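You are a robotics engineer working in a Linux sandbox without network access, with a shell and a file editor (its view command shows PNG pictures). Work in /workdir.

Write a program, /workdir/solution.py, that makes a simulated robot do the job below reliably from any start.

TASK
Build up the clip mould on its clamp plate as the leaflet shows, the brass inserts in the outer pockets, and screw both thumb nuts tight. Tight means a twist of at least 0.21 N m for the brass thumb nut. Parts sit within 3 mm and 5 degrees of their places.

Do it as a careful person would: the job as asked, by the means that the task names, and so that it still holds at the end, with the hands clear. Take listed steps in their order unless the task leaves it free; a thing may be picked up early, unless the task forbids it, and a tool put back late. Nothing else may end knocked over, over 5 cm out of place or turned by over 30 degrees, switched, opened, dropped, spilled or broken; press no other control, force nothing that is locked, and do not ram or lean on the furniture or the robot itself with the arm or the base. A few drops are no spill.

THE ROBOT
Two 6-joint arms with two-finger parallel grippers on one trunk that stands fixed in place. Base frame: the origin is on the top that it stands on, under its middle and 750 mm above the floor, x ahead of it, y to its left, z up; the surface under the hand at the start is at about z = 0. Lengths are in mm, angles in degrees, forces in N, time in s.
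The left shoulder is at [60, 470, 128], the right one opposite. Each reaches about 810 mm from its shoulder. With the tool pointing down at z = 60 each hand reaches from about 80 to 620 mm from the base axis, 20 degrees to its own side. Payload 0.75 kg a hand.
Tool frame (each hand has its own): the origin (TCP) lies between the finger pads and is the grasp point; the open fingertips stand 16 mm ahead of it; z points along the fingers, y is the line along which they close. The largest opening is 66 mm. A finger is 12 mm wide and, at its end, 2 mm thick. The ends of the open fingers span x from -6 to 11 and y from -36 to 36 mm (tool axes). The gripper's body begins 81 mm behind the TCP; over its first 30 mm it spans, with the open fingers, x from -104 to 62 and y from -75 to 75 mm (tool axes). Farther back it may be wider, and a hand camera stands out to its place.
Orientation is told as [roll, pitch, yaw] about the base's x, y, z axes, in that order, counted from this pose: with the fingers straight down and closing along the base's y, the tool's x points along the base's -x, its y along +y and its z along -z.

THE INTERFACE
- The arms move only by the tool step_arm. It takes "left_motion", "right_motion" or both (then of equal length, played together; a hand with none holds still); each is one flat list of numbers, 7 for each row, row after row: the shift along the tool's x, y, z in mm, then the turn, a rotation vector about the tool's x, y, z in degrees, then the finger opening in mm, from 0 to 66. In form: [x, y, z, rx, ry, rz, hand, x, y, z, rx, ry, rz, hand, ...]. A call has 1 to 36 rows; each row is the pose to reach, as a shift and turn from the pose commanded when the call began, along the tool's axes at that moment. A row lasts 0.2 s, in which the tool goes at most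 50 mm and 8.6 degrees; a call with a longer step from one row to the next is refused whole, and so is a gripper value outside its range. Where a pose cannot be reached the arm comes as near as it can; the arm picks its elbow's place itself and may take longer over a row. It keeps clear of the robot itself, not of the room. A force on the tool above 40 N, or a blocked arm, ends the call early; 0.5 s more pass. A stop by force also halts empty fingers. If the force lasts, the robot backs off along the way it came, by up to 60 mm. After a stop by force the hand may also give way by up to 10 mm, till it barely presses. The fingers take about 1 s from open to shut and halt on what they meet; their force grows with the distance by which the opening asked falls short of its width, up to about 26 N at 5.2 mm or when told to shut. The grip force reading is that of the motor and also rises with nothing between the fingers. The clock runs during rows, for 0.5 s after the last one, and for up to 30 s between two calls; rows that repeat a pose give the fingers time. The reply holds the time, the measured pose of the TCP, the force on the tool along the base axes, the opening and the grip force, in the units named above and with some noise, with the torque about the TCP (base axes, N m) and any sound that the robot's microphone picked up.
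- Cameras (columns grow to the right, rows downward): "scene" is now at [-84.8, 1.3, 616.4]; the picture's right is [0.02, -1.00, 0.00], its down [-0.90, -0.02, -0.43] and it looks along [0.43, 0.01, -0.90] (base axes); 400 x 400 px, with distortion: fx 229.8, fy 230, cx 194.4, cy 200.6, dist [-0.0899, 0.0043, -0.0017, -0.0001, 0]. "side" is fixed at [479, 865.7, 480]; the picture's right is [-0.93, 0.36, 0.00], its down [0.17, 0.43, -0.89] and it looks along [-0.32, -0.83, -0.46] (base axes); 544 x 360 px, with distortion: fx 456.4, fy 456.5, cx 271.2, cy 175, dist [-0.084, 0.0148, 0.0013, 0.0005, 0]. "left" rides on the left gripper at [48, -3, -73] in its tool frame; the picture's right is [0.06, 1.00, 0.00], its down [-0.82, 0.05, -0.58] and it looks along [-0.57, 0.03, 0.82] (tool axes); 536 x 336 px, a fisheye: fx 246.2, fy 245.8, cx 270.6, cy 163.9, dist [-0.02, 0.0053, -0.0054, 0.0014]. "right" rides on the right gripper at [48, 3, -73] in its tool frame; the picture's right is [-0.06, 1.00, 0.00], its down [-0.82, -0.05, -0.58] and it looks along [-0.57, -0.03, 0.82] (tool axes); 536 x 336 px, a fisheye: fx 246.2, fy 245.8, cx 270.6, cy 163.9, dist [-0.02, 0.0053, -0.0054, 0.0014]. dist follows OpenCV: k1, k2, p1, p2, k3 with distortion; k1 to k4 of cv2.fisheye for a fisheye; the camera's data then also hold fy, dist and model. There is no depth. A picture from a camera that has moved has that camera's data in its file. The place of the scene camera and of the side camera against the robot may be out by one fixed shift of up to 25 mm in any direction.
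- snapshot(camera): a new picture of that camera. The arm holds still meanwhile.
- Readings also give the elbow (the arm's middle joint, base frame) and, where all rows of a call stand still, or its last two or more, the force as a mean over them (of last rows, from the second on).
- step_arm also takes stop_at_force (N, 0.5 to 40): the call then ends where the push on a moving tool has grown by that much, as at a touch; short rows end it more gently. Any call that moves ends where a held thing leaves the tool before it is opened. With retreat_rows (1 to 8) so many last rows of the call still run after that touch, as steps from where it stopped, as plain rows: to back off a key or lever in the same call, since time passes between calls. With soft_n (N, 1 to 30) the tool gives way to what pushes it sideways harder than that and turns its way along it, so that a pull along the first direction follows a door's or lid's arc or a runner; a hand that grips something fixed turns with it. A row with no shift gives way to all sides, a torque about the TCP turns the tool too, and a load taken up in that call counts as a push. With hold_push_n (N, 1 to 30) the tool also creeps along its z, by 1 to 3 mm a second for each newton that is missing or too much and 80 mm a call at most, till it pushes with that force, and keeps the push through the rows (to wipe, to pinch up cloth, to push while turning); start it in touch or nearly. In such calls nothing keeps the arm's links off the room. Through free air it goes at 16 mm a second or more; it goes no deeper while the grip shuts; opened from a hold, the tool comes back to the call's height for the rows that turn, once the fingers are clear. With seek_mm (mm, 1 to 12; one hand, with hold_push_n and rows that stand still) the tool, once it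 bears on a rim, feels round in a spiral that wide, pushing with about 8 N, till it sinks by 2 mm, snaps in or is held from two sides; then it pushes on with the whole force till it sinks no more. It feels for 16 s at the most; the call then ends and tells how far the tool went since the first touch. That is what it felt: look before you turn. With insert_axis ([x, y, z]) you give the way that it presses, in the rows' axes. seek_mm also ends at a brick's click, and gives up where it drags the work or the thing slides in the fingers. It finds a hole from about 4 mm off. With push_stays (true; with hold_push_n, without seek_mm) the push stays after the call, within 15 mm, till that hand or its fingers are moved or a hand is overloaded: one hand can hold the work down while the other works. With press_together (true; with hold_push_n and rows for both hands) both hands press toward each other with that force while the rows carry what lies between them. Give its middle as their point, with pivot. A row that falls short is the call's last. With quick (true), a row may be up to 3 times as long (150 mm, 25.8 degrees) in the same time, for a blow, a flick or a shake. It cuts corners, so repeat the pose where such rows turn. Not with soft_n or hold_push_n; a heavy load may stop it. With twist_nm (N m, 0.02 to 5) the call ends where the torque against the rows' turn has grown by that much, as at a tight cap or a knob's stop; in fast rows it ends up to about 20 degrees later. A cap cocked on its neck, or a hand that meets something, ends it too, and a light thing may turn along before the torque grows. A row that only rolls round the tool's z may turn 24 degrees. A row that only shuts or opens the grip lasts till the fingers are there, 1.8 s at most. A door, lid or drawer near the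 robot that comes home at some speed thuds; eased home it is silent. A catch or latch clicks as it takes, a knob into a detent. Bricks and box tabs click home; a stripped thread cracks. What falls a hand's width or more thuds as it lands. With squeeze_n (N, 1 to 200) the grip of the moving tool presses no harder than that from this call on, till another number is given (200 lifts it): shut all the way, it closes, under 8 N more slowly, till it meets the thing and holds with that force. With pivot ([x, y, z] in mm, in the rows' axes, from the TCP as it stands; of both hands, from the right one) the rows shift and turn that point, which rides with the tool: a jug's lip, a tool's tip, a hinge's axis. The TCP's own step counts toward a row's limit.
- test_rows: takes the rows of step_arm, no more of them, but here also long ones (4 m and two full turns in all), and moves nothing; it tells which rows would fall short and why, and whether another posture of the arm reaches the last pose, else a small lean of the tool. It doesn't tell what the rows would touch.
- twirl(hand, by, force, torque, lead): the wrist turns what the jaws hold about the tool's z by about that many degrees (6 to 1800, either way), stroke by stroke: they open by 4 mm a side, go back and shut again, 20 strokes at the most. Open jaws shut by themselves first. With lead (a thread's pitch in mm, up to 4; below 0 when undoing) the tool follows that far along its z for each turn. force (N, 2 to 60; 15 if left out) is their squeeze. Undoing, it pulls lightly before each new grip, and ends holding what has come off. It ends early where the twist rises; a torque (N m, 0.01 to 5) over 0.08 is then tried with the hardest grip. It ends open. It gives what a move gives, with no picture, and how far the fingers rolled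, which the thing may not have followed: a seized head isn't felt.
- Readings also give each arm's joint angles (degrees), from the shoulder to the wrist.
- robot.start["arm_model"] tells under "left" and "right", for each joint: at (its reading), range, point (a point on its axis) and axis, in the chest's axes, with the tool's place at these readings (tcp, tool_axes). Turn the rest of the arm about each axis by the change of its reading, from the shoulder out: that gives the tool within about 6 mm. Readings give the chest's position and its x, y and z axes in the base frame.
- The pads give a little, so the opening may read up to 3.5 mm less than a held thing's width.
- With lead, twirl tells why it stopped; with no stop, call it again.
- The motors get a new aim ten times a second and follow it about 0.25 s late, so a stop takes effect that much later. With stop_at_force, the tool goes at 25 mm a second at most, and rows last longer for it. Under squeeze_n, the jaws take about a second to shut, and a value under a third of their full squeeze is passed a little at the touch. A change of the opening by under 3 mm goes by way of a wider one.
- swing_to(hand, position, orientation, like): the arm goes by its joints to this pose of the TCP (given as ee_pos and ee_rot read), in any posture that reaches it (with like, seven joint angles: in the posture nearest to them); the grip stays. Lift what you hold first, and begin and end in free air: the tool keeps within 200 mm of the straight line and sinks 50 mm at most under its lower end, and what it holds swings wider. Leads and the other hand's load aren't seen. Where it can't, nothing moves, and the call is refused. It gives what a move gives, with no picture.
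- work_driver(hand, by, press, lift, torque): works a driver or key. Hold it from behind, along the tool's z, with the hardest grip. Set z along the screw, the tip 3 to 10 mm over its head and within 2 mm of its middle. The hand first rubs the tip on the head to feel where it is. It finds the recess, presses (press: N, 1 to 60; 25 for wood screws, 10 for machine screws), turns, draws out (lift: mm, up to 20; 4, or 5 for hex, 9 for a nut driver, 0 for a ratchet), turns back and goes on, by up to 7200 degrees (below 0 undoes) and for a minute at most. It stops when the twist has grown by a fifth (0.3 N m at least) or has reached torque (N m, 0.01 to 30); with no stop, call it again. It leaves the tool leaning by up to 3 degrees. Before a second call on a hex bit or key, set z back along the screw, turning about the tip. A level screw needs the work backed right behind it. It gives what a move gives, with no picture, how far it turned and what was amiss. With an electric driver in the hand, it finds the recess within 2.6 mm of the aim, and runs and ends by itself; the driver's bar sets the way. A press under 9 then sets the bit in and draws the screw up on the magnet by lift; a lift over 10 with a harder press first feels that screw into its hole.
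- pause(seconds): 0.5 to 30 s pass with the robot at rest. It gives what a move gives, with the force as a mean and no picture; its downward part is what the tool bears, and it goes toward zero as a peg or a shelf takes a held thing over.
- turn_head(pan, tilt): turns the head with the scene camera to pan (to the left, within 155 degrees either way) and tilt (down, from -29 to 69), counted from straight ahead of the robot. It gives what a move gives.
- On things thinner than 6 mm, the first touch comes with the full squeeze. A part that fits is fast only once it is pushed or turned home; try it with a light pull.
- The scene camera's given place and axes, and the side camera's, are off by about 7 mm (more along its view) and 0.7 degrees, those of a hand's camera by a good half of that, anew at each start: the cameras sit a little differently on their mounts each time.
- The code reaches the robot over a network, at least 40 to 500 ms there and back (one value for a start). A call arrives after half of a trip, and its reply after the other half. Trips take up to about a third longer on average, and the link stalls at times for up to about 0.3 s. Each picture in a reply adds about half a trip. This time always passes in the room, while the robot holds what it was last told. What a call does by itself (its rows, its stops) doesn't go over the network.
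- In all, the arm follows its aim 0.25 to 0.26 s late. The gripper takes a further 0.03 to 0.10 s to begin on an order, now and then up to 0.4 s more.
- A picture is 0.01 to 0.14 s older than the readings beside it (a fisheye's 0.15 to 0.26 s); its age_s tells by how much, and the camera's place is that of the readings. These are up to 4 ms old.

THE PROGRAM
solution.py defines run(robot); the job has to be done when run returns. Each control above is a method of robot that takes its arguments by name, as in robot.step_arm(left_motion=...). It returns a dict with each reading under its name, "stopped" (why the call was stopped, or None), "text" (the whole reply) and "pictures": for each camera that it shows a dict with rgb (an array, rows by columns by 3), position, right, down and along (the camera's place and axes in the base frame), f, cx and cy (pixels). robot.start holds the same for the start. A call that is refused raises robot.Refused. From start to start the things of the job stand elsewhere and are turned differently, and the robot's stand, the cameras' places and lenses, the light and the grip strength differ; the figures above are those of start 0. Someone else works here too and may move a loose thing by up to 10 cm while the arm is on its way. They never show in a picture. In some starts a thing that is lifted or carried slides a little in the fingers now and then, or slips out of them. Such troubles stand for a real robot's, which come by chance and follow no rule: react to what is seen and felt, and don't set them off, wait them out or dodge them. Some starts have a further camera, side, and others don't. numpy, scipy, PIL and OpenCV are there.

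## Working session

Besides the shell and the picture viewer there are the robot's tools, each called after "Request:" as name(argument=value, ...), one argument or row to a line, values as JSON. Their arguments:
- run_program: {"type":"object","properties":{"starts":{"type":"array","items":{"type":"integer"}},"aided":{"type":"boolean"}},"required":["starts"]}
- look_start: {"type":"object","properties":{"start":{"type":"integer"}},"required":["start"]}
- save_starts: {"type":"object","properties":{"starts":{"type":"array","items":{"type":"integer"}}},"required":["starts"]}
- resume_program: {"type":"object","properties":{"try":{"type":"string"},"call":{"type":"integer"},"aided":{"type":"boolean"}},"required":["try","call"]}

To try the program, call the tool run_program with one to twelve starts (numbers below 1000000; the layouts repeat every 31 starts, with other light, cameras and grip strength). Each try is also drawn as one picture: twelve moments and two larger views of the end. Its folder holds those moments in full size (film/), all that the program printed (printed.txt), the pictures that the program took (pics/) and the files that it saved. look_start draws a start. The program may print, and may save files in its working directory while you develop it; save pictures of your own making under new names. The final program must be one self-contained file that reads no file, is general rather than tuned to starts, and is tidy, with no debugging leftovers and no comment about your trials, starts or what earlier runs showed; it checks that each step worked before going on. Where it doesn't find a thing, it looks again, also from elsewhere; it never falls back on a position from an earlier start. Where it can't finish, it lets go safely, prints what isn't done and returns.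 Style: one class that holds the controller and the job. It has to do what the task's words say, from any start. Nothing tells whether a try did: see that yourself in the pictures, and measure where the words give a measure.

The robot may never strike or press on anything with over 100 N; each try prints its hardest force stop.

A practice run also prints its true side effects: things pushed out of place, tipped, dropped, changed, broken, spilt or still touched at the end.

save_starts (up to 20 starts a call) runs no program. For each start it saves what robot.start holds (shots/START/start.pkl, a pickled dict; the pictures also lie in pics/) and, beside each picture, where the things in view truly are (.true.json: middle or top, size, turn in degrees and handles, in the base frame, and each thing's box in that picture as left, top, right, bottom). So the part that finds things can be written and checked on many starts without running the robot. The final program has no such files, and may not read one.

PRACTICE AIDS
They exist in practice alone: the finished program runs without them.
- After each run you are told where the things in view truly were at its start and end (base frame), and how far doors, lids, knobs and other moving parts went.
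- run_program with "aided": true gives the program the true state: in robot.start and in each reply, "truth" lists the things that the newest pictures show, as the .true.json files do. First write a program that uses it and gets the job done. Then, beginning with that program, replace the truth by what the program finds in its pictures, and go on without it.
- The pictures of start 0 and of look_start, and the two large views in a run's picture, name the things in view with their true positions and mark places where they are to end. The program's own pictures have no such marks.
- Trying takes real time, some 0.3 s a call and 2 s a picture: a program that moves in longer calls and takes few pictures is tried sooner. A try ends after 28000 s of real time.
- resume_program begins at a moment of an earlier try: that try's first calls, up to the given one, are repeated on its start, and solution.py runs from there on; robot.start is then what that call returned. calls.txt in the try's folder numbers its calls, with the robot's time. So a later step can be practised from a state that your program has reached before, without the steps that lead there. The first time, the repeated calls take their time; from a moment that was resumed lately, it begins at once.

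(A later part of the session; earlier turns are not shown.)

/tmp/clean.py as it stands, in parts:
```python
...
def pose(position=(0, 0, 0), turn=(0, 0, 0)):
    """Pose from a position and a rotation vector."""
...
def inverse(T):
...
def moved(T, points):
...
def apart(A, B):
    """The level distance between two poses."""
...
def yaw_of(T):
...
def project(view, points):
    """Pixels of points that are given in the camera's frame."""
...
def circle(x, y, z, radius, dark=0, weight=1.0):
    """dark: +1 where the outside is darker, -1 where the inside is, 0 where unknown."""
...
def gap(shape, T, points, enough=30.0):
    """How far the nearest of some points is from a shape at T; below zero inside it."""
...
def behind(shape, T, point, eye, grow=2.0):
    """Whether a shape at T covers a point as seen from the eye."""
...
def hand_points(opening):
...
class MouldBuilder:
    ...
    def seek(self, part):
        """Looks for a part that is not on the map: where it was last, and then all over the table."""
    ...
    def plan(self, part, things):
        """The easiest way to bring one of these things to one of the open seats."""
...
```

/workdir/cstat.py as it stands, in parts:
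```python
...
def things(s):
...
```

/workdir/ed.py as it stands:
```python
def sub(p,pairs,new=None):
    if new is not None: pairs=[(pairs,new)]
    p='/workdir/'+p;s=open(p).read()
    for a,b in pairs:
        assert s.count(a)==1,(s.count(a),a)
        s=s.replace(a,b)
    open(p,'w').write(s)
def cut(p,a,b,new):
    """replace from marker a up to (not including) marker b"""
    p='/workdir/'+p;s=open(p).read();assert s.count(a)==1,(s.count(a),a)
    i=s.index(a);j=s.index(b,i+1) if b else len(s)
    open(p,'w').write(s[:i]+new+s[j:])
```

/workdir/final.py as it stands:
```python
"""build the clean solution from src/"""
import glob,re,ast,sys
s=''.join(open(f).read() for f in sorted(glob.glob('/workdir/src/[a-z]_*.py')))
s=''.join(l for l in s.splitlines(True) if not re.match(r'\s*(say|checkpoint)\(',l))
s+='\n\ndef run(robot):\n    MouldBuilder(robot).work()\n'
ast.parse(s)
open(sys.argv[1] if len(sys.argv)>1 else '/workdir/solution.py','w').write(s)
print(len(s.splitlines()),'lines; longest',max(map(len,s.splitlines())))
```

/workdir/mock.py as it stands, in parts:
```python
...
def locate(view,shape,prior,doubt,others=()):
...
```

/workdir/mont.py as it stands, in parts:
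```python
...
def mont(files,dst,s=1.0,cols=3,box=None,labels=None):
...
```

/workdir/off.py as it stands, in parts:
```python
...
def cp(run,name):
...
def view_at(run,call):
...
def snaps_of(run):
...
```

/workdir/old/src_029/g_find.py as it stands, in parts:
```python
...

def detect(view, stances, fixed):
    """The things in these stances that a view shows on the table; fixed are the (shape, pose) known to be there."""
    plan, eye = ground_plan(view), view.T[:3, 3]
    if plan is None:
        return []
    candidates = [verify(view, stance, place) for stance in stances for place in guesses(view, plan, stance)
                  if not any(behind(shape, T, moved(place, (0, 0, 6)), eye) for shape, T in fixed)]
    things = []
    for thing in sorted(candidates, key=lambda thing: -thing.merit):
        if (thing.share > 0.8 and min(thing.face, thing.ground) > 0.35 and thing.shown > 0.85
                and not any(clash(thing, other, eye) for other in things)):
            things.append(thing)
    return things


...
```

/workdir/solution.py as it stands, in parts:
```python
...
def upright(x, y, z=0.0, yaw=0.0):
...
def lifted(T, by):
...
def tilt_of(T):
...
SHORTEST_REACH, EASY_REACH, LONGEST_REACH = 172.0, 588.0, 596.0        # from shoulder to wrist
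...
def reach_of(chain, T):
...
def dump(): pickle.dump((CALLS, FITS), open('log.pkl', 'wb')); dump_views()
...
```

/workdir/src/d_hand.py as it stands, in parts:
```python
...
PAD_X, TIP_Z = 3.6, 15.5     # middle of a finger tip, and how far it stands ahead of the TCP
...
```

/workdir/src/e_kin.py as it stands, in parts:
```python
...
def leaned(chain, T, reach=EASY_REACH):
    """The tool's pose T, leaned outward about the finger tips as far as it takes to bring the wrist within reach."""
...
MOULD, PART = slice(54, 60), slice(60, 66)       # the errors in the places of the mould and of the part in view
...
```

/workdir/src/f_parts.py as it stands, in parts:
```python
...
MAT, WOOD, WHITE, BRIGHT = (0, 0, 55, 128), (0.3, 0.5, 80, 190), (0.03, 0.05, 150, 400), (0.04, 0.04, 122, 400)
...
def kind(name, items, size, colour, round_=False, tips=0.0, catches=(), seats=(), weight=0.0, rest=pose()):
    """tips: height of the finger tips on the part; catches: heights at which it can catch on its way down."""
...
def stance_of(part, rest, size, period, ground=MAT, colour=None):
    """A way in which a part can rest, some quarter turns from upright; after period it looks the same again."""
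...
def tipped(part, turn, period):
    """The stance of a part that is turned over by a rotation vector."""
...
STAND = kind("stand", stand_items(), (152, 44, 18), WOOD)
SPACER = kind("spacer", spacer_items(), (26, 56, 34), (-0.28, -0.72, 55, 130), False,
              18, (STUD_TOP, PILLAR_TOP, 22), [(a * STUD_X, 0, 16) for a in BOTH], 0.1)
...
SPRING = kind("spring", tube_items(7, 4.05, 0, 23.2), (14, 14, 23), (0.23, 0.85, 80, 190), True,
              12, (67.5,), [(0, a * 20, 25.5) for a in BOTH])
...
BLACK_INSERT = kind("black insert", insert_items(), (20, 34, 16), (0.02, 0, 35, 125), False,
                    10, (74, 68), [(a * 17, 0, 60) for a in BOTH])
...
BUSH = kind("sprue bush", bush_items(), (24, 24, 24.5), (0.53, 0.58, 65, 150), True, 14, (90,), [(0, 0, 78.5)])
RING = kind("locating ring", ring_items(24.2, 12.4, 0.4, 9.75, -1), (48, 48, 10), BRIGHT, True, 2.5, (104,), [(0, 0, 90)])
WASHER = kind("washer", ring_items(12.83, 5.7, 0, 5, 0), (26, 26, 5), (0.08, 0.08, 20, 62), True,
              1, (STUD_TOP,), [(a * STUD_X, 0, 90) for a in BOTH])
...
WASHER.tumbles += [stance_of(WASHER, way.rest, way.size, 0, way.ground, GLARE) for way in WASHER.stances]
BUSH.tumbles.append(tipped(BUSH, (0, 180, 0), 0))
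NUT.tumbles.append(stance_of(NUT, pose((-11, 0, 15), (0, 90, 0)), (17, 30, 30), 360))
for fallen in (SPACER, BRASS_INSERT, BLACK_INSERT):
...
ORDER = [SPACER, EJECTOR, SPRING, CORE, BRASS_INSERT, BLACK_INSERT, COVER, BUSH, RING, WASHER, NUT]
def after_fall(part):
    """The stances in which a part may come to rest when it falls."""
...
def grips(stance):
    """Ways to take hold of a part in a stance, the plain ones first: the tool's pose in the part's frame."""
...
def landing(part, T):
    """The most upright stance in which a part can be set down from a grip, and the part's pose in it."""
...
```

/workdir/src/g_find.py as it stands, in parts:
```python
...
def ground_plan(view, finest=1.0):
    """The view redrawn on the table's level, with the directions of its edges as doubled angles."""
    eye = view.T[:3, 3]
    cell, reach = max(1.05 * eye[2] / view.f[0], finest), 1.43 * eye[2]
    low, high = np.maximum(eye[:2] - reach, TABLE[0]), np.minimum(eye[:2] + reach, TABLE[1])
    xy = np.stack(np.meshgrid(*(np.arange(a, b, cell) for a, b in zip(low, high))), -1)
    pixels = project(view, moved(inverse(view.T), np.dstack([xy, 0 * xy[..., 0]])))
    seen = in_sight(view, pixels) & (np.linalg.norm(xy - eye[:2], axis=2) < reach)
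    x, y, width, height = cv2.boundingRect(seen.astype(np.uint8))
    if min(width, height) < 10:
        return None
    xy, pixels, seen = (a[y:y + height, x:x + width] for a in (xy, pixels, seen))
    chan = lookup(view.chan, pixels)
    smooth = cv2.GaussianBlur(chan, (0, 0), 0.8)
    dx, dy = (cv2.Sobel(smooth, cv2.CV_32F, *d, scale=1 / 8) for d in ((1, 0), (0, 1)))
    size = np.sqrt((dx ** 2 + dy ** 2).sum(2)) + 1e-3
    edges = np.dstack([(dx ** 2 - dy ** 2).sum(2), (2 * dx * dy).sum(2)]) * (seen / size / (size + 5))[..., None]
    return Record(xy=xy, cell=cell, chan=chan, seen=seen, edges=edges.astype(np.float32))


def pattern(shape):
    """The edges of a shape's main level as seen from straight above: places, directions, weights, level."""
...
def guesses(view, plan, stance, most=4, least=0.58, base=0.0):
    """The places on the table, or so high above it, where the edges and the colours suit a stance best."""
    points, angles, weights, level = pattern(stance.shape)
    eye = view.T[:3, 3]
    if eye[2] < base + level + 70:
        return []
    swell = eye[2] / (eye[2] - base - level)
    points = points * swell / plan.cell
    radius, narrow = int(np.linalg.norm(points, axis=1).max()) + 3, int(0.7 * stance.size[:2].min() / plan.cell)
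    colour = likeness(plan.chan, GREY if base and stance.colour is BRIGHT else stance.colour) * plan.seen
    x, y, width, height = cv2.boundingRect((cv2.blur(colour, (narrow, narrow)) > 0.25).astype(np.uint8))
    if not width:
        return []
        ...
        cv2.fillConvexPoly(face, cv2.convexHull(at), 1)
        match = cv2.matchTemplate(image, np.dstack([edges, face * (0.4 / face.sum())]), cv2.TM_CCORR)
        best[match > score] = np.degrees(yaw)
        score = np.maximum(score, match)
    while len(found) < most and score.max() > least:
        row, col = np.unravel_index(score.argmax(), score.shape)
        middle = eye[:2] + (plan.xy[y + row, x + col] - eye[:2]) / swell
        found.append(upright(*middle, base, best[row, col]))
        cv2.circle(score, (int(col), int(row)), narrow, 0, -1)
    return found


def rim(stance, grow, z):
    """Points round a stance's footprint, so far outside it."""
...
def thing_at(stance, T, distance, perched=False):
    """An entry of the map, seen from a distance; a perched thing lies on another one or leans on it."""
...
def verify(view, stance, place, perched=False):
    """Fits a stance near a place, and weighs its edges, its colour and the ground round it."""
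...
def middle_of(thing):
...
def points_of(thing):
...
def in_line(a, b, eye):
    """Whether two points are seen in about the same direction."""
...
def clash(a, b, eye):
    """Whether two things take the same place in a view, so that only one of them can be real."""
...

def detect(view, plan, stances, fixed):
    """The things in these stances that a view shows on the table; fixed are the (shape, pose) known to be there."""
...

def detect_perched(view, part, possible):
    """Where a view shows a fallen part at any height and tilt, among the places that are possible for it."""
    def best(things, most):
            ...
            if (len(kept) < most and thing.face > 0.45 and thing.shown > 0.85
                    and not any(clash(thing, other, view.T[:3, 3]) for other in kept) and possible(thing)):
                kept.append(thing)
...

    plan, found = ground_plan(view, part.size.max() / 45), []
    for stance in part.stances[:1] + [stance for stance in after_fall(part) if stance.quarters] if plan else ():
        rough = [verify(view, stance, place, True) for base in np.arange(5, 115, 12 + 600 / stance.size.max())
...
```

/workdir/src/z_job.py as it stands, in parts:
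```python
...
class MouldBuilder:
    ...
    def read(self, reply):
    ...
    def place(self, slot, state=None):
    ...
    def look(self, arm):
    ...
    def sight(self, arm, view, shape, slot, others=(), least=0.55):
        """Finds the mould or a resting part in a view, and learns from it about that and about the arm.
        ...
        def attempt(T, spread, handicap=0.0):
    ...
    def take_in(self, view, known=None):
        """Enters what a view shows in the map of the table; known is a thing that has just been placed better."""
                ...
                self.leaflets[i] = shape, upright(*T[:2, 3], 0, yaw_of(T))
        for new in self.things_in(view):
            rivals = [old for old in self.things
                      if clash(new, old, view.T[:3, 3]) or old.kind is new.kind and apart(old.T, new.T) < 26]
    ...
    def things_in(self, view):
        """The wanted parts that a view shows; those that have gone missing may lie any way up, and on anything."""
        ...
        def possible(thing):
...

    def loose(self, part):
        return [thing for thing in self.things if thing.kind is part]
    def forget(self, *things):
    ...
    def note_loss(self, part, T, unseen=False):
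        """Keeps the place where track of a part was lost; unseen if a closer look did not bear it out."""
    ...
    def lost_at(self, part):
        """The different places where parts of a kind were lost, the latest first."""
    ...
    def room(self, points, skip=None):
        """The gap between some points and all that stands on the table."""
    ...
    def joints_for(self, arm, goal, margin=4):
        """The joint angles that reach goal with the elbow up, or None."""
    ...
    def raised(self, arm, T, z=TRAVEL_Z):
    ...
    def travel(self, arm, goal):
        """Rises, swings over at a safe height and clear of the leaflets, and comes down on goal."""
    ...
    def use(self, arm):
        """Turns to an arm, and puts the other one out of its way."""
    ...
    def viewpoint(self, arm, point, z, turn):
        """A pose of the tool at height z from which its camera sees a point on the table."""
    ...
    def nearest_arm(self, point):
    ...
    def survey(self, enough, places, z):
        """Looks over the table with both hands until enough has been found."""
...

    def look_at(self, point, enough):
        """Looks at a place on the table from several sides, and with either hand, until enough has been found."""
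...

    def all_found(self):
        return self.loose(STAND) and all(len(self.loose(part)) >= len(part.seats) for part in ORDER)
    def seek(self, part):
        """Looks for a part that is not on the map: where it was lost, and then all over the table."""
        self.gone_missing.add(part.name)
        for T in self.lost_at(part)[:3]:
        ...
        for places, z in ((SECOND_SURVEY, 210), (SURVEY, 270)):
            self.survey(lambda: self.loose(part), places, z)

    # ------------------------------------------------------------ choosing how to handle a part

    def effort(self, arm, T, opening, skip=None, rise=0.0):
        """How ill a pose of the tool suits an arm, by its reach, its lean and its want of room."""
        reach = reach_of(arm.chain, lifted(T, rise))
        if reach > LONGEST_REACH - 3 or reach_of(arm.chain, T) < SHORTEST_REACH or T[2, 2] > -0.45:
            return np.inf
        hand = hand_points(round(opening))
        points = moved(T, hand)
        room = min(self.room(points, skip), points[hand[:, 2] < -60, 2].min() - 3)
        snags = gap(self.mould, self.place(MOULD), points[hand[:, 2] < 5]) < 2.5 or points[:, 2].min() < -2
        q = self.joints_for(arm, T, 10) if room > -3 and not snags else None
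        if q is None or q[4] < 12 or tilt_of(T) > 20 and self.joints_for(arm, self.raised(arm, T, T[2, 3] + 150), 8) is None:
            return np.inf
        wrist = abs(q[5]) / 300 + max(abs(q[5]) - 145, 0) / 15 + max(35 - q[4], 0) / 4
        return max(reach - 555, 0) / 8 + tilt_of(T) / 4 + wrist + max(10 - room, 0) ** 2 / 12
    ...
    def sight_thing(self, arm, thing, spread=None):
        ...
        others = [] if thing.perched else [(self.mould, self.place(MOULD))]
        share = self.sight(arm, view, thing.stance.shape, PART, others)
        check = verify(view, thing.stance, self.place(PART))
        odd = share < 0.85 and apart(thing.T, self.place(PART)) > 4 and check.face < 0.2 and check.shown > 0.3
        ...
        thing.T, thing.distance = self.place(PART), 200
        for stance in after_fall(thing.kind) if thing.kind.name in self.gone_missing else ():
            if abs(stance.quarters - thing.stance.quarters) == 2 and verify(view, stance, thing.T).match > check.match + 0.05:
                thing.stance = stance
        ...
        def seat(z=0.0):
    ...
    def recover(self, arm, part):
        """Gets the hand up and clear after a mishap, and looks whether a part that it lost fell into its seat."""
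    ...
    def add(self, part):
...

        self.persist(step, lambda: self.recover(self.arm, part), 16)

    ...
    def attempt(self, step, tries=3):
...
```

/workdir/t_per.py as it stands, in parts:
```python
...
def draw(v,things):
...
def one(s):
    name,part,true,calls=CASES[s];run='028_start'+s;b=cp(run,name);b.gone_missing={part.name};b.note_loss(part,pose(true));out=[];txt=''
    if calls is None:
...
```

View /workdir/v/a.png

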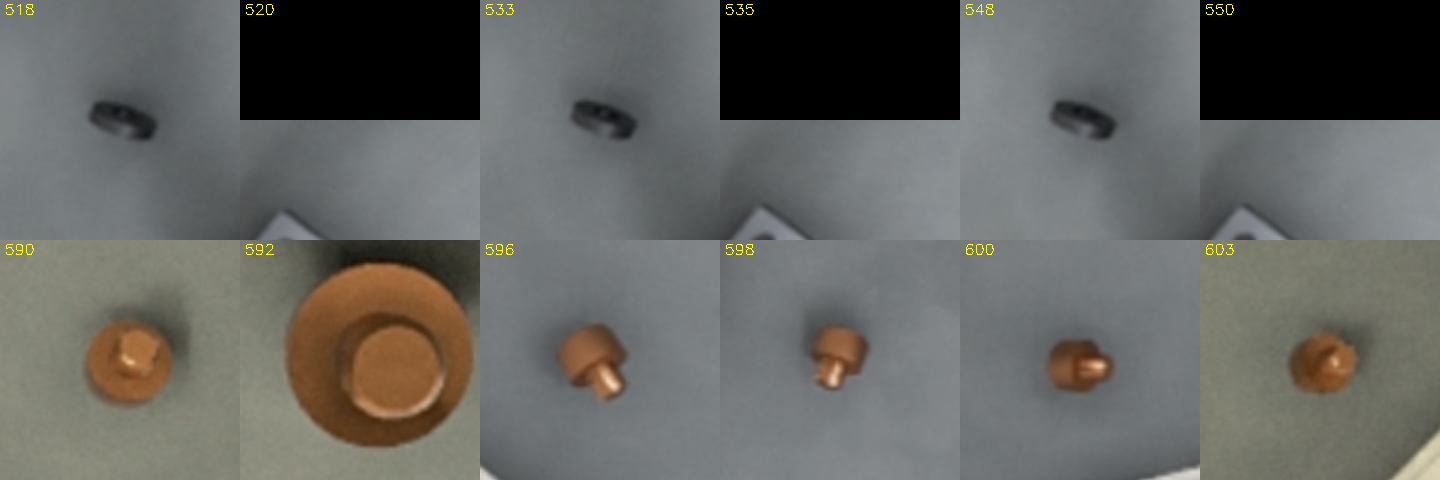

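```bash
cd /workdir && cat > e1.py <<'EOF'
from ed import *
cut('src/z_job.py','''        for new in self.things_in(view):
''','''    def loose(self, part):''','''        stances = [stance for part in ORDER if self.open_seats[part.name]
                   for stance in (after_fall(part) if part.name in self.gone_missing else part.stances)]
        fixed = self.leaflets + [(self.body, pose()), (self.mould, self.place(MOULD))]
        for new in detect(view, STAND.stances + stances, fixed):
            rivals = [old for old in self.things
                      if clash(new, old, view.T[:3, 3]) or old.kind is new.kind and apart(old.T, new.T) < 26]
            if not self.phantom(new) and all(old is not known and new.distance < max(old.distance + 30, 300)
                                             and (old.kind is not STAND or new.kind is STAND) for old in rivals):
                self.forget(*rivals)
                self.things.append(new)

    def phantom(self, thing):
        """Whether closer looks have failed again and again to bear out a thing in this place."""
        return sum(loss.unseen and loss.kind is thing.kind and apart(loss.T, thing.T) < 15 for loss in self.losses) > 2

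    def may_rest(self, thing, eye):
        """Whether a fallen part can be where it seems to be: borne by something, and not one that is built in."""
        middle, points, part, mould = middle_of(thing), points_of(thing), thing.kind, self.place(MOULD)
        filled = [seat for seat in part.seats if seat not in self.open_seats[part.name]]
        return (middle[2] > 0 and min(points[:, 2].min(), self.room(points)) < 10 and not self.phantom(thing)
                and gap(self.mould, mould, [middle]) > -2 and gap(self.mould, mould, points) > -10
                and not any(behind(shape, T, middle, eye, 20) for shape, T in self.leaflets + [(self.body, pose())])
                and not any(in_line(middle, moved(mould @ pose(seat), (0, 0, part.size[2] / 2)), eye) for seat in filled))

''')
cut('src/z_job.py','''    def look_at(self, point, enough):''','''    def all_found(self):''','''    def viewpoints(self, point):
        """Arms and poses from which to see a place on the table from several sides."""
        return [(arm, self.viewpoint(arm, point, z, turn))
                for arm in sorted(self.arms, key=lambda arm: arm is not self.nearest_arm(point))
                for z, turn in ((200, 0), (250, 60), (250, -60)) if np.linalg.norm(point - arm.chain.points[0, :2]) < 680]

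    def look_at(self, point, enough):
        for arm, T in self.viewpoints(point):
            if not enough():
                self.look_from(arm, T)

    def look_from(self, arm, T):
        """Takes in the view from a pose and gives it, or None where the hand cannot go there."""
        if self.joints_for(arm, leaned(arm.chain, T)) is None or self.room(moved(T, hand_points(66))) <= 10:
            return None
        self.use(arm)
        arm.jaws = 66.0
        self.travel(arm, T)
        view = self.look(arm)
        self.take_in(view)
        return view

''')
sub('src/z_job.py',[('''        """Looks for a part that is not on the map: where it was lost, and then all over the table."""
''','''        """Looks for a part that is not on the map: where it was lost, all over the table, and on other things."""
'''),('''            self.survey(lambda: self.loose(part), places, z)
''','''            self.survey(lambda: self.loose(part), places, z)
        for T in self.lost_at(part)[:3]:
            if not self.loose(part):
                self.seek_perched(part, T[:2, 3])

    def seek_perched(self, part, point):
        """Looks for a part that lies on or leans on something near a place; two views must agree on it."""
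        sightings = []
        for arm, T in self.viewpoints(point):
            view = self.look_from(arm, T)
            found = detect_perched(view, part, self.may_rest) if view else []
            for new in found:
                if any(old.stance is new.stance and np.linalg.norm(middle_of(old) - middle_of(new)) < 8 for old in sightings):
                    self.things.append(thing_at(new.stance, new.T, 0, perched=True))
                    return
            sightings += found
'''),('''        share = self.sight(arm, view, thing.stance.shape, PART, others)
''','''        fallen = thing.kind.name in self.gone_missing
        share = self.sight(arm, view, thing.stance.shape, PART, others, 0.47 if fallen and not thing.perched else 0.55)
'''),('''        for stance in after_fall(thing.kind) if thing.kind.name in self.gone_missing else ():
''','''        for stance in after_fall(thing.kind) if fallen else ():
'''),('self.recover(self.arm, part), 16)','self.recover(self.arm, part), 22)')])
sub('src/g_find.py',[('def detect(view, plan, stances, fixed):','def detect(view, stances, fixed):'),
('''    eye = view.T[:3, 3]
    candidates = [verify(view, stance, place) for stance in stances for place in guesses(view, plan, stance)
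''','''    plan, eye = ground_plan(view), view.T[:3, 3]
    candidates = [verify(view, stance, place) for stance in stances for place in guesses(view, plan, stance)
'''),('    if eye[2] < base + level + 70:','    if plan is None or eye[2] < base + level + 70:'),
('''if stance.quarters] if plan else ():''','''if stance.quarters]:'''),
('''clash(thing, other, view.T[:3, 3]) for other in kept) and possible(thing)):''','''clash(thing, other, eye) for other in kept) and possible(thing, eye)):'''),
('''    plan, found = ground_plan(view, part.size.max() / 45), []''','''    plan, eye, found = ground_plan(view, part.size.max() / 45), view.T[:3, 3], []''')])
sub('src/f_parts.py','''BUSH.tumbles.append(tipped(BUSH, (0, 180, 0), 0))
''','''WASHER.tumbles.append(tipped(WASHER, (0, 90, 0), 180))
RING.tumbles.append(tipped(RING, (0, 90, 0), 180))
BUSH.tumbles += [tipped(BUSH, (0, 180, 0), 0), stance_of(BUSH, pose((-10, 0, 25), (0, 135, 0)), (24, 24, 27), 360)]
''')
EOF
PYTHONPATH=. python e1.py; cat > t_tum.py <<'EOF'
from off import *
from mont import mont
from t_per import draw
cv2.setNumThreads(1)
out=[]
for run,part,true,calls in (('034_start8',WASHER,(273,-124,12),(518,563,574,595,597,613)),('034_start6',BUSH,(403,-85,16),(590,596,598,600,603,610))):
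    for n in calls:
        v=view_at(run,n);plan=ground_plan(v)
        c=[verify(v,s,p) for s in after_fall(part) for p in guesses(v,plan,s) if apart(p,pose(true))<25]
        th=[t for t in detect(v,after_fall(part),[]) if apart(t.T,pose(true))<25]
        print(n,[(after_fall(part).index(t.stance) if 0 else [s is t.stance for s in after_fall(part)].index(True),f'{t.share:.2f} f{t.face:.2f} g{t.ground:.2f} m{t.merit:.0f}') for t in c],'->',[([s is t.stance for s in after_fall(part)].index(True),middle_of(t).round()) for t in th])
        im=draw(v,th or sorted(c,key=lambda t:-t.share)[:1]);c=(project(v,moved(inverse(v.T),true))*3).astype(int);im=np.pad(im,((120,120),(120,120),(0,0)));c=np.clip(c,0,(1607,1007))
        out.append(im[c[1]:c[1]+240,c[0]:c[0]+240].copy())
mont(out,'v/a.png',1,6)
for part in (WASHER,RING,BUSH): print(part.name,[(s.quarters,[(g.lean,landing(part,g.T)[0].quarters) for g in grips(s)][-6:]) for s in after_fall(part) if s.quarters])
EOF
python t_tum.py
```

```text
518 [] -> []
563 [] -> []
574 [] -> []
595 [] -> []
597 [] -> []
613 [(2, '0.43 f0.80 g1.00 m-9'), (3, '0.41 f0.80 g0.00 m-11')] -> []
590 [(0, '0.49 f0.50 g0.99 m-2'), (1, '0.36 f0.55 g0.87 m-11'), (2, '0.65 f0.44 g0.96 m16'), (3, '0.52 f0.51 g0.93 m2')] -> []
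596 [(1, '0.64 f0.36 g0.99 m9'), (2, '0.61 f0.44 g0.91 m9'), (3, '0.65 f0.38 g0.99 m17')] -> []
598 [(0, '0.50 f0.50 g0.99 m-1'), (1, '0.66 f0.36 g0.99 m9'), (2, '0.76 f0.46 g0.92 m19'), (3, '0.81 f0.36 g0.99 m34')] -> [(3, array([405., -83.,  17.]))]
600 [(2, '0.79 f0.32 g0.97 m22'), (3, '0.70 f0.28 g0.99 m22')] -> []
603 [(2, '0.55 f0.36 g0.92 m4'), (3, '0.56 f0.32 g0.98 m6')] -> []
610 [(2, '0.40 f0.51 g0.98 m-8'), (3, '0.76 f0.37 g0.99 m21')] -> []
washer [(1, [(12, 1), (12, 1), (25, 1), (25, 1), (45, 0), (45, 1)])]
locating ring [(1, [(12, 1), (12, 1), (25, 1), (25, 1), (45, 0), (45, 1)])]
sprue bush [(1, [(25, 1), (25, 1), (45, 0), (45, 1), (45, 1), (45, 0)]), (2, [(12, 2), (12, 2), (25, 2), (25, 2), (45, 1), (45, 1)]), (2, [(25, 2), (25, 1), (45, 1), (45, 2), (45, 2), (45, 1)])]
```

View /workdir/v/a.png

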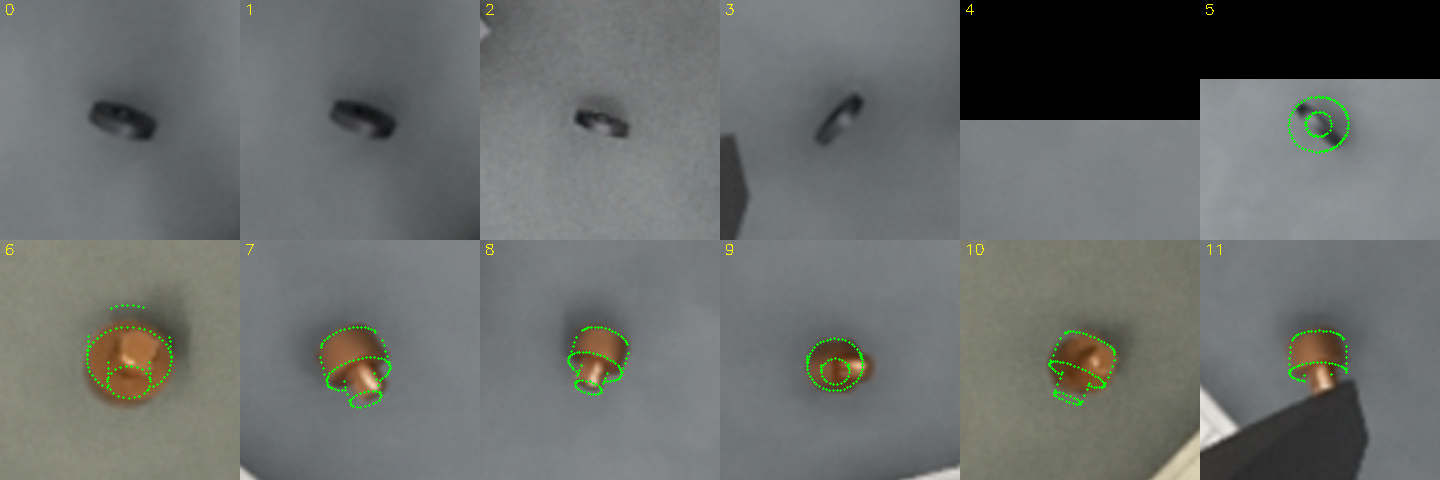

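```bash
cd /workdir && cat > t_tum2.py <<'EOF'
from off import *
cv2.setNumThreads(1)
true=(273,-124,12);s=WASHER.tumbles[-1];print(pattern(s.shape)[3],len(pattern(s.shape)[0]))
for n in (518,574,595,599,621,623,625,636):
    v=view_at('034_start8',n);plan=ground_plan(v);o=[]
    for col in (WASHER.colour,(0.06,0.05,20,100)):
        s.colour=col
        for least in (0.58,0.5,0.4,0.3):
            g=[p for p in guesses(v,plan,s,6,least) if apart(p,pose(true))<20]
            if g: t=verify(v,s,g[0]);o.append(f'least {least} yaw {yaw_of(t.T):.0f} share {t.share:.2f} face {t.face:.2f} ground {t.ground:.2f} d {t.distance:.0f}');break
        else: o.append('-')
    print(n,o)
EOF
python t_tum2.py &
cat > t_ph.py <<'EOF'
from off import *
cv2.setNumThreads(1)
run='034_start0';b=cp(run,'black1');b.gone_missing={BLACK_INSERT.name};b.losses=[];b.forget(*b.loose(BLACK_INSERT));S=[]
for n in [c for c in snaps_of(run) if c>371][:22]:
    v=view_at(run,n)
    if v.T[2,3]<200: continue
    f=detect_perched(v,BLACK_INSERT,b.may_rest)
    print(n,v.T[:3,3].round(),[(t.stance.quarters,middle_of(t).round(),round(t.match,2),round(t.face,2),[m for m,o in S if o.stance is t.stance and np.linalg.norm(middle_of(o)-middle_of(t))<8]) for t in f],flush=True);S+=[(n,t) for t in f]
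EOF
timeout 150 python t_ph.py; wait
```

```text
373 [ 254. -133.  280.] []
375 [ 333. -144.  329.] [(1, array([303.,  56.,  44.]), 0.77, 0.97, [])]
10.255238542460637 50
518 ['-', '-']
574 ['-', '-']
595 ['-', '-']
599 ['-', '-']
621 ['-', '-']
623 ['-', '-']
625 ['-', '-']
636 ['-', '-']
378 [261.  48. 205.] []
381 [258. 111. 269.] []
383 [217.  44. 320.] [(1, array([261.,  87.,  70.]), 0.82, 0.94, []), (0, array([ 309., -138.,    2.]), 0.78, 0.98, [])]
386 [ 298. -179.  214.] []
390 [271.  47. 211.] []
405 [234. 130. 272.] []
407 [188.  66. 321.] [(1, array([225.,  18.,  45.]), 0.84, 0.76, []), (1, array([240.,  86., 114.]), 0.74, 0.92, [])]
409 [248.  44. 257.] [(1, array([252.,  97.,  19.]), 0.76, 0.87, [])]
412 [262.  58. 204.] [(1, array([267.,  95.,  33.]), 0.73, 0.91, [])]
```

```bash
cd /workdir && cat > e1.py <<'EOF'
from ed import *
sub('src/g_find.py','cv2.circle(score, (int(col), int(row)), narrow, 0, -1)','cv2.circle(score, (int(col), int(row)), max(narrow, 7), 0, -1)')
EOF
PYTHONPATH=. python e1.py; sed -i 's/guesses(v,plan,s,6,least)/guesses(v,plan,s,40,least)/; s/o.append(f.least {least}/o.append(f'"'"'rank {[apart(p,pose(true))<20 for p in guesses(v,plan,s,40,least)].index(True)} least {least}/' t_tum2.py; python t_tum2.py; python - <<'EOF'
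from off import *
s=WASHER.tumbles[-1];p=pattern(s.shape);print(np.c_[p[0],np.degrees(p[1]),p[2]*100].round(1)[::3].tolist())
EOF
```

```text
10.255238542460637 50
518 ['rank 12 least 0.58 yaw 41 share 0.58 face 0.42 ground 0.99 d 287', '-']
574 ['rank 11 least 0.58 yaw 15 share 0.70 face 0.60 ground 0.92 d 356', 'rank 10 least 0.58 yaw 41 share 0.39 face 0.73 ground 0.91 d 355']
595 ['rank 9 least 0.58 yaw 57 share 0.66 face 0.49 ground 0.94 d 2000', 'rank 34 least 0.58 yaw 57 share 0.66 face 0.67 ground 0.94 d 2000']
599 ['-', '-']
621 ['rank 33 least 0.58 yaw 26 share 0.43 face 0.32 ground 0.98 d 373', '-']
623 ['-', '-']
625 ['-', '-']
636 ['-', '-']
[[2.5, 11.5, -0.1, 1.3], [2.5, 12.8, -0.7, 0.3], [2.5, -12.8, 0.7, 0.3], [2.5, -11.5, 0.1, 1.3], [-2.5, 12.5, 0.3, 0.3], [-2.5, -12.8, -177.0, 0.0], [-2.5, -12.1, -0.2, 0.5], [2.5, 1.6, -0.0, 1.9], [2.5, 5.2, -0.2, 1.2], [2.5, -5.6, 179.5, 0.4], [2.5, -4.3, 0.1, 1.9], [-2.5, 0.0, -0.0, 6.3], [-2.5, 4.3, 0.1, 6.2], [-2.5, 5.6, 179.5, 1.3], [-2.5, -5.2, -0.2, 3.9], [-2.5, -1.6, -0.0, 6.3], [-1.3, -12.8, -90.0, 6.3]]
```

```bash
cd /workdir && cat > e1.py <<'EOF'
from ed import *
sub('src/g_find.py','max(narrow, 7), 0, -1)','narrow, 0, -1)')
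sub('src/f_parts.py','''WASHER.tumbles.append(tipped(WASHER, (0, 90, 0), 180))
RING.tumbles.append(tipped(RING, (0, 90, 0), 180))
BUSH.tumbles += [tipped(BUSH, (0, 180, 0), 0), stance_of(BUSH, pose((-10, 0, 25), (0, 135, 0)), (24, 24, 27), 360)]
''','''BUSH.tumbles.append(tipped(BUSH, (0, 180, 0), 0))
''')
EOF
PYTHONPATH=. python e1.py; cat > t_seek.py <<'EOF'
from off import *
cv2.setNumThreads(1)
CASES={'26':('washer1',WASHER,(386,-224,16),[533,536,538,540]),'8':('spacer1',SPACER,(329,3,50),[76,78,80]),'17':('spring1',SPRING,(309,173,28),[152,154,156]),'0':('sprue0',RING,(459,-282,17),[443,445,447])}
def one(s):
    name,part,true,calls=CASES[s];run='028_start'+s;b=cp(run,name);b.forget(*b.loose(part));b.note_loss(part,pose(true));it=iter(calls*50);n=[0]
    b.travel=lambda *a:None;b.survey=lambda *a:None
    def look(arm): n[0]+=1;return view_at(run,next(it))
    b.look=look;take=b.take_in
    def take_in(v): take(v);b.forget(*[t for t in b.loose(part) if apart(t.T,pose(true))>70])
    b.take_in=take_in
    b.seek(part);r=f'{s} looks {n[0]} '+str([(t.perched,t.stance.quarters,middle_of(t).round()) for t in b.loose(part)])
    try: b.plan(part,b.loose(part))
    except Exception as e: r+=repr(e)
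    return r
from multiprocessing import Pool
with Pool(2) as p:
    for r in p.imap(one,CASES): print(r,flush=True)
EOF
time python t_seek.py; python final.py v/clean.py; awk 'length>125{print FILENAME": "FNR": "length}' src/*.py | wc -l; awk 'length>120' v/clean.py | wc -l; python -m pyflakes v/clean.py 2>&1 | head
```

```text
26 looks 5 [(True, 0, array([ 389., -223.,   10.]))]
8 looks 8 [(True, 0, array([339.,  61.,  37.]))]
17 looks 5 [(True, 0, array([316., 175.,  20.]))]
0 looks 6 [(True, 0, array([ 462., -284.,   10.]))]
plan spacer left [339.  61.] cost 0.9 w 26.0 lean 0 turn 0 (-66.0, 0, 16) q 0
plan washer right [ 389. -225.] cost 11.1 w 26.0 lean 45 turn 270 (66.0, 0, 90) q 0
plan spring left [317. 175.] cost 4.1 w 14.0 lean 0 turn 0 (0, 20, 25.5) q 0
plan locating ring right [ 460. -282.] cost 18.9 w 48.0 lean 25 turn 330 (0, 0, 90) q 0
1962 lines; longest 142
9
19
python3.13: No module named pyflakes
real	1m1.193s
user	1m41.100s
sys	0m0.324s
```

```bash
cd /workdir && awk 'length>120{print FILENAME":"FNR": "$0}' src/*.py | grep -v "say(" ; cat src/d_hand.py src/e_kin.py
```

```text
src/c_fit.py:142:         near = [np.abs(way @ pixels.T - (way * pixels).sum(1, keepdims=True)) < limit for way, limit in ((normal, 2.2), (along, 3))]
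src/c_fit.py:145:     return Record(points=moved(shape.rest, rows[:, :3]), pixels=pixels, normal=normal, signed=rows[:, 9] > 0, weight=weight)
src/d_hand.py:6:     [(9, -0.3, 15.5), (-1.5, -0.3, 15.5), (10.5, 2, 12.5), (19, 22, -32), (21, 5, -44), (-27, 6.5, -53), (-27, 24, -53)],
src/f_parts.py:151: RING = kind("locating ring", ring_items(24.2, 12.4, 0.4, 9.75, -1), (48, 48, 10), BRIGHT, True, 2.5, (104,), [(0, 0, 90)])
src/f_parts.py:154: NUT = kind("thumb nut", tube_items(14.87, 5.45, 5.2, 17) + post(0, 0, 10, 0, 5.2, top=0, foot=0.5), (30, 30, 17), (0.38, 0.91, 65, 170), True,
src/f_parts.py:198:     options = [(stance, stance.rest @ upright(0, 0, 0, turn)) for stance in part.stances + part.tumbles for turn in (0, 180)]
src/g_find.py:77:         np.add.at(edges, (at[:, 1], at[:, 0]), np.c_[np.cos(2 * (angles + yaw)), np.sin(2 * (angles + yaw))] * weights[:, None])
src/z_job.py:138:             result.merit = result.count * (2 - 1 / max(result.share, 0.01) - 0.8 * result.rms - handicap) - 999 * (not gripped)
src/z_job.py:146:             fits += [attempt(pads @ pose(turn=(0, tilt, 0)) @ inverse(pads) @ held.first, loose, 0.15 + 0.01 * abs(tilt))
src/z_job.py:182:                 and not any(in_line(middle, moved(mould @ pose(seat), (0, 0, part.size[2] / 2)), eye) for seat in filled))
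src/z_job.py:470:                 for z, turn in ((200, 0), (250, 60), (250, -60)) if np.linalg.norm(point - arm.chain.points[0, :2]) < 680]
src/z_job.py:509:                 if any(old.stance is new.stance and np.linalg.norm(middle_of(old) - middle_of(new)) < 8 for old in sightings):
src/z_job.py:526:         if q is None or q[4] < 12 or tilt_of(T) > 20 and self.joints_for(arm, self.raised(arm, T, T[2, 3] + 150), 8) is None:
src/z_job.py:593:                     room = self.room(moved(place, np.vstack([rim(stance, grow, 8) for grow in (0, -0.3 * stance.size[1])])))
src/z_job.py:596:                         cost += min((self.effort(other, upright(x, y, 0, yaw + turn) @ stance.rest @ hold.T, hold.opening)
src/z_job.py:624:             if abs(stance.quarters - thing.stance.quarters) == 2 and verify(view, stance, thing.T).match > check.match + 0.05:
src/z_job.py:637:             if reach_of(arm.chain, T) < LONGEST_REACH and q is not None and (final is None or abs(q[5] - final[5]) < 120):
src/z_job.py:744:         self.settle(arm, leaned(arm.chain, self.carrying(arm, lifted(place, 6)), LONGEST_REACH), (0, 0, TIP_Z), (3, 3, 1))
src/z_job.py:852:             fits = [locate(view, part.shape, mould @ pose((*seat[:2], level)), (1, 1, 1.5, 1.5, 1.5, 0.01 if part.round else 2),

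# ---------------------------------------------------------------- the gripper, in the tool's frame

PAD_X, TIP_Z = 3.6, 15.5     # middle of a finger tip, and how far it stands ahead of the TCP
FINGER_HULLS = (
    [(9, -0.3, 15.5), (-1.5, -0.3, 15.5), (10.5, 2, 12.5), (19, 22, -32), (21, 5, -44), (-27, 6.5, -53), (-27, 24, -53)],
    [(28.5, 5, -47), (28.5, 25, -47), (24, 25, -38), (24, 5, -38), (22, 32, -75), (22, 4, -75), (-27, 6.5, -53),
     (-27, 7, -70)])
HAND_BOXES = (((-35, -75, -111), (35, 75, -81)), ((35, -15, -95), (62, 15, -65)),
              ((-104, -25, -150), (-50, 25, -100)), ((-40, -40, -220), (40, 40, -111)))


def finger_model(opening):
    items = []
    for side in (-1, 1):
        def point(x, y, z):
            return x, side * (y + opening / 2), z
        items += line(point(8.2, 0, 15.05), point(-1.1, -0.06, 14.95), (0, side, -1), step=1.2)
        items += line(point(-1.42, 0.09, 12.3), point(-23.53, 6.34, -45.85), (-1, side, 0))
        items += line(point(10.02, 1.14, 12.35), point(15.41, 13.91, -15.6), (-1, -side, 0), step=1.5)
    return model(items)


def finger_points(opening, count):
    """Points all over each convex piece of the fingers."""
    share = np.linspace(0, 1, count)[:, None, None]
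    for side in (-1, 1):
        for hull in FINGER_HULLS:
            corners = (np.array(hull) + (0, opening / 2, 0)) * (1, side, 1)
            a, b = np.triu_indices(len(corners), 1)
            yield (corners[a] * share + corners[b] * (1 - share)).reshape(-1, 3)


@lru_cache(maxsize=None)
def hand_points(opening):
    points = list(finger_points(opening, 9))
    for low, high in HAND_BOXES:
        axes = [np.linspace(a, b, int((b - a) / 12) + 2) for a, b in zip(low, high)]
        grid = np.stack(np.meshgrid(*axes), -1).reshape(-1, 3)
        points.append(grid[((grid == low) | (grid == high)).any(1)])
    return np.vstack(points)


def mask_fingers(view, mount, opening):
    """Takes the fingers out of a view; mount is the camera's pose in the tool's frame."""
    cover = np.zeros_like(view.clear)
    for points in finger_points(opening, 5):
        pixels = project(view, moved(inverse(mount), points))
        cv2.fillConvexPoly(cover, cv2.convexHull(np.round(pixels).astype(np.int32)), 1)
    view.clear[cv2.dilate(cover, np.ones((3, 3), np.uint8)) > 0] = 0
    balance(view)

# ---------------------------------------------------------------- arm kinematics

JOINTS = [0, 1, 3, 4, 5, 6]
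SHORTEST_REACH, EASY_REACH, LONGEST_REACH = 172.0, 588.0, 596.0        # from shoulder to wrist


def arm_chain(description, chest):
    home = from_axes(np.add(description["tcp"], chest), description["tool_axes"])
    pick = {key: np.array(description[key], float)[JOINTS] for key in ("at", "range", "point", "axis")}
    return Record(at=pick["at"], limits=pick["range"], points=pick["point"] + chest, axes=unit(pick["axis"]), home=home)


def forward(chain, q):
    """The tool's pose at joint angles q, and how it moves (base axes, mm and degrees) per degree of each."""
    T, axes, points = np.eye(4), [], []
    for point, axis, angle in zip(chain.points, chain.axes, q - chain.at):
        axes.append(T[:3, :3] @ axis)
        points.append(moved(T, point))
        turn = pose(turn=axis * angle)
        turn[:3, 3] = point - turn[:3, :3] @ point
        T = T @ turn
    T = T @ chain.home
    return T, np.c_[np.radians(np.cross(axes, T[:3, 3] - np.array(points))), axes].T


def solve(kinematics, goal, q):
    """Joint angles near q that put the tool at goal, and how far they fall short."""
    q, scale = np.array(q, float), np.array([1, 1, 1, 4, 4, 4])
    for _ in range(40):
        T, J = kinematics(q)
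        miss = np.r_[goal[:3, 3] - T[:3, 3], twist(goal @ inverse(T))[3:]] * scale
        if np.abs(miss).max() < 0.005:
            break
        J = J * scale[:, None]
        step = np.linalg.solve(J.T @ J + 0.01 * np.eye(6), J.T @ miss)
        q += step * min(1, 20 / np.abs(step).max())
    return q, np.linalg.norm(miss)


def reach_of(chain, T):
    return np.linalg.norm(moved(T @ inverse(chain.home), chain.points[4]) - chain.points[1])


def leaned(chain, T, reach=EASY_REACH):
    """The tool's pose T, leaned outward about the finger tips as far as it takes to bring the wrist within reach."""
    tips = moved(T, (0, 0, TIP_Z))
    axis = unit(np.cross(tips - chain.points[1], (0, 0, 1)))
    for _ in range(8):
        beyond = reach_of(chain, T) - reach
        if beyond < 0.2:
            break
        T = pose(tips, axis * min(beyond / 3.5, 8)) @ pose(-tips) @ T
    return T


# What is unknown about an arm, with its spread: the joints' zeros, their sag, the arm's foot, the
# camera's mount, and a rest that changes from place to place.
ZEROS, SAG, FOOT, MOUNT, REST = slice(0, 6), slice(6, 9), slice(9, 15), slice(15, 21), slice(21, 27)
ARM_SPREAD = np.array([2, 1, 1, 2.5, 2.5, 2.5] + [0.6, 0.6, 0.6] + [1, 1, 1.5, 0.2, 0.2, 0.01]
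                      + [0.6, 0.6, 0.8, 0.3, 0.3, 0.3] + [0.6, 0.6, 0.8, 0.2, 0.2, 0.15])
MOULD, PART = slice(54, 60), slice(60, 66)       # the errors in the places of the mould and of the part in view
UNKNOWNS = 66


def true_tool(chain, errors, q):
    """Like forward, for an arm with these errors."""
    lean, stretch = np.sin(np.radians([q[1], q[1] + q[2]])) - (0.4, 0.9)
    a, b, c = errors[SAG]
    T, J = forward(chain, q + errors[ZEROS] + (0, a * lean + b * stretch, c * stretch, 0, 0, 0))
    foot = pose(chain.points[0])
    T = foot @ pose(*errors[FOOT].reshape(2, 3)) @ inverse(foot) @ T
    return pose(T[:3, 3]) @ pose(*errors[REST].reshape(2, 3)) @ pose(-T[:3, 3]) @ T, J
```

```bash
cd /workdir && python final.py v/before.py && cat > e1.py <<'EOF'
from ed import *
def brk(p,a,b,ind): sub('src/'+p,a+' '+b,a+'\n'+' '*ind+b)
brk('c_fit.py','keepdims=True)) < limit','for way, limit',16)
brk('c_fit.py','pixels=pixels, normal=normal,','signed=rows',18)
brk('d_hand.py','(-27, 6.5, -53),','(-27, 24, -53)]',5)
brk('f_parts.py','(48, 48, 10), BRIGHT, True,','2.5, (104,)',12)
sub('src/f_parts.py','''(30, 30, 17), (0.38, 0.91, 65, 170), True,
           7,''','''(30, 30, 17),
           (0.38, 0.91, 65, 170), True, 7,''')
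brk('f_parts.py','upright(0, 0, 0, turn))','for stance in part.stances + part.tumbles',15)
brk('g_find.py','(at[:, 1], at[:, 0]),','np.c_[np.cos(2',18)
sub('src/z_job.py',[('''            result.merit = result.count * (2 - 1 / max(result.share, 0.01) - 0.8 * result.rms - handicap) - 999 * (not gripped)
''','''            result.merit = (result.count * (2 - 1 / max(result.share, 0.01) - 0.8 * result.rms - handicap)
                            - 999 * (not gripped))
'''),('''        if q is None or q[4] < 12 or tilt_of(T) > 20 and self.joints_for(arm, self.raised(arm, T, T[2, 3] + 150), 8) is None:
''','''        if (q is None or q[4] < 12
                or tilt_of(T) > 20 and self.joints_for(arm, self.raised(arm, T, T[2, 3] + 150), 8) is None):
'''),('''            if abs(stance.quarters - thing.stance.quarters) == 2 and verify(view, stance, thing.T).match > check.match + 0.05:
''','''            if (abs(stance.quarters - thing.stance.quarters) == 2
                    and verify(view, stance, thing.T).match > check.match + 0.05):
'''),('''            if reach_of(arm.chain, T) < LONGEST_REACH and q is not None and (final is None or abs(q[5] - final[5]) < 120):
''','''            if (reach_of(arm.chain, T) < LONGEST_REACH and q is not None
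                    and (final is None or abs(q[5] - final[5]) < 120)):
'''),('''            fits = [locate(view, part.shape, mould @ pose((*seat[:2], level)), (1, 1, 1.5, 1.5, 1.5, 0.01 if part.round else 2),
                           [(self.mould, mould)]) for level in (seat[2], *part.catches)]
''','''            fits = [locate(view, part.shape, mould @ pose((*seat[:2], level)),
                           (1, 1, 1.5, 1.5, 1.5, 0.01 if part.round else 2), [(self.mould, mould)])
                    for level in (seat[2], *part.catches)]
'''),('''            fits += [attempt(pads @ pose(turn=(0, tilt, 0)) @ inverse(pads) @ held.first, loose, 0.15 + 0.01 * abs(tilt))
                     for tilt''','''            fits += [attempt(pads @ pose(turn=(0, tilt, 0)) @ inverse(pads) @ held.first,
                             loose, 0.15 + 0.01 * abs(tilt)) for tilt'''),
('''                        cost += min((self.effort(other, upright(x, y, 0, yaw + turn) @ stance.rest @ hold.T, hold.opening)
''','''                        cost += min((self.effort(other, upright(x, y, 0, yaw + turn) @ stance.rest @ hold.T,
                                                 hold.opening)
''')])
brk('z_job.py','part.size[2] / 2)), eye)','for seat in filled',28)
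brk('z_job.py','(250, 60), (250, -60))','if np.linalg.norm(point',16)
brk('z_job.py','middle_of(new)) < 8','for old in sightings',23)
brk('z_job.py','np.vstack([rim(stance, grow, 8)','for grow in',61)
brk('z_job.py','lifted(place, 6)), LONGEST_REACH),','(0, 0, TIP_Z), (3, 3, 1)',20)
EOF
PYTHONPATH=. python e1.py; python final.py; python - <<'EOF'
import ast,re,collections
a,b=(ast.parse(open(f).read()) for f in ('v/before.py','solution.py'))
print('same code:',ast.dump(a)==ast.dump(b))
s=open('solution.py').read();w=collections.Counter(re.findall(r'[A-Za-z_]\w*',s))
print('used once:',[n.name for n in ast.walk(b) if isinstance(n,ast.FunctionDef) and w[n.name]<2],[n.id for n in ast.walk(b) if isinstance(n,ast.Name) and isinstance(n.ctx,ast.Store) and w[n.id]<2])
import builtins,symtable
top=symtable.symtable(s,'s','exec');G={x.get_name() for x in top.get_symbols() if x.is_assigned() or x.is_imported() or x.is_namespace()}|set(dir(builtins))
def walk(t):
    for x in t.get_symbols():
        if x.is_global() and x.is_referenced() and x.get_name() not in G: print('undefined',t.get_name(),x.get_name())
    for c in t.get_children(): walk(c)
walk(top)
print('classes',[n.name for n in ast.walk(b) if isinstance(n,ast.ClassDef)],'prints',s.count('print('),'open(',len(re.findall(r'\bopen\(',s)),'say',w['say'],'blank3',s.count('\n\n\n\n'))
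EOF
timeout 200 python mock.py 7 9 11 13 17 21 | cut -c1-140
```

```text
1962 lines; longest 142
1979 lines; longest 120
same code: True
used once: ['on_level', '__init__'] []
classes ['MouldBuilder'] prints 3 open( 0 say 0 blank3 0
7 ok mould [293.   1.] calls 401 looks 161 relays 5 41s
     plan sprue bush right [195.  -9.] cost 30.1 w 24.0 lean 0 turn 0 (0, 0, 78.5) q 1
     plan sprue bush left [120.  40.] cost 16.4 w 24.0 lean 45 turn 0 (0, 0, 78.5) q 1
9 ok mould [279. -44.] calls 361 looks 149 relays 2 33s
     plan spacer right [475. -37.] cost 9.1 w 56.0 lean 12 turn 180 (66.0, 0, 16) q 0
11 ok mould [274. 202.] calls 411 looks 165 relays 6 43s
     plan washer right [467. -35.] cost 10.3 w 26.0 lean 12 turn 120 (66.0, 0, 90) q 0
13 ok mould [214.   3.] calls 372 looks 153 relays 3 43s
17 ok mould [272. 202.] calls 394 looks 161 relays 5 35s
     plan core plate left [159. 602.] cost 16.7 w 56.0 lean 45 turn 180 (0, 0, 50) q 0
     plan washer right [461. -33.] cost 9.7 w 26.0 lean 12 turn 120 (66.0, 0, 90) q 0
21 ok mould [225.  52.] calls 374 looks 153 relays 3 39s
     plan locating ring right [ 485. -238.] cost 7.5 w 48.0 lean 12 turn 270 (0, 0, 90) q 0
The mould is built up and both thumb nuts are tight.
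The mould is built up and both thumb nuts are tight.
The mould is built up and both thumb nuts are tight.
```

```bash
cd /workdir && PYTHONPATH=. python -c "
from ed import *
cut('src/b_cam.py','def on_level','def lookup','')" && python final.py && grep -c 'rays(' solution.py; grep -n 'rays(' solution.py
```

```text
1973 lines; longest 120
1
128:def rays(view, pixels):
```

```bash
cd /workdir && PYTHONPATH=. python -c "
from ed import *
cut('src/b_cam.py','def rays','def lookup','')" && python final.py && python - <<'EOF'
import ast,re,collections
s=open('solution.py').read();b=ast.parse(s);w=collections.Counter(re.findall(r'[A-Za-z_]\w*',s))
print([n.name for n in ast.walk(b) if isinstance(n,ast.FunctionDef) and w[n.name]<2], w['rays'], w['on_level'])
import runpy;runpy.run_path('solution.py')
EOF
cp solution.py old/clean_035.py; mkdir -p old/src_035; cp src/*.py old/src_035/
```

```text
1959 lines; longest 120
['__init__'] 0 0
```

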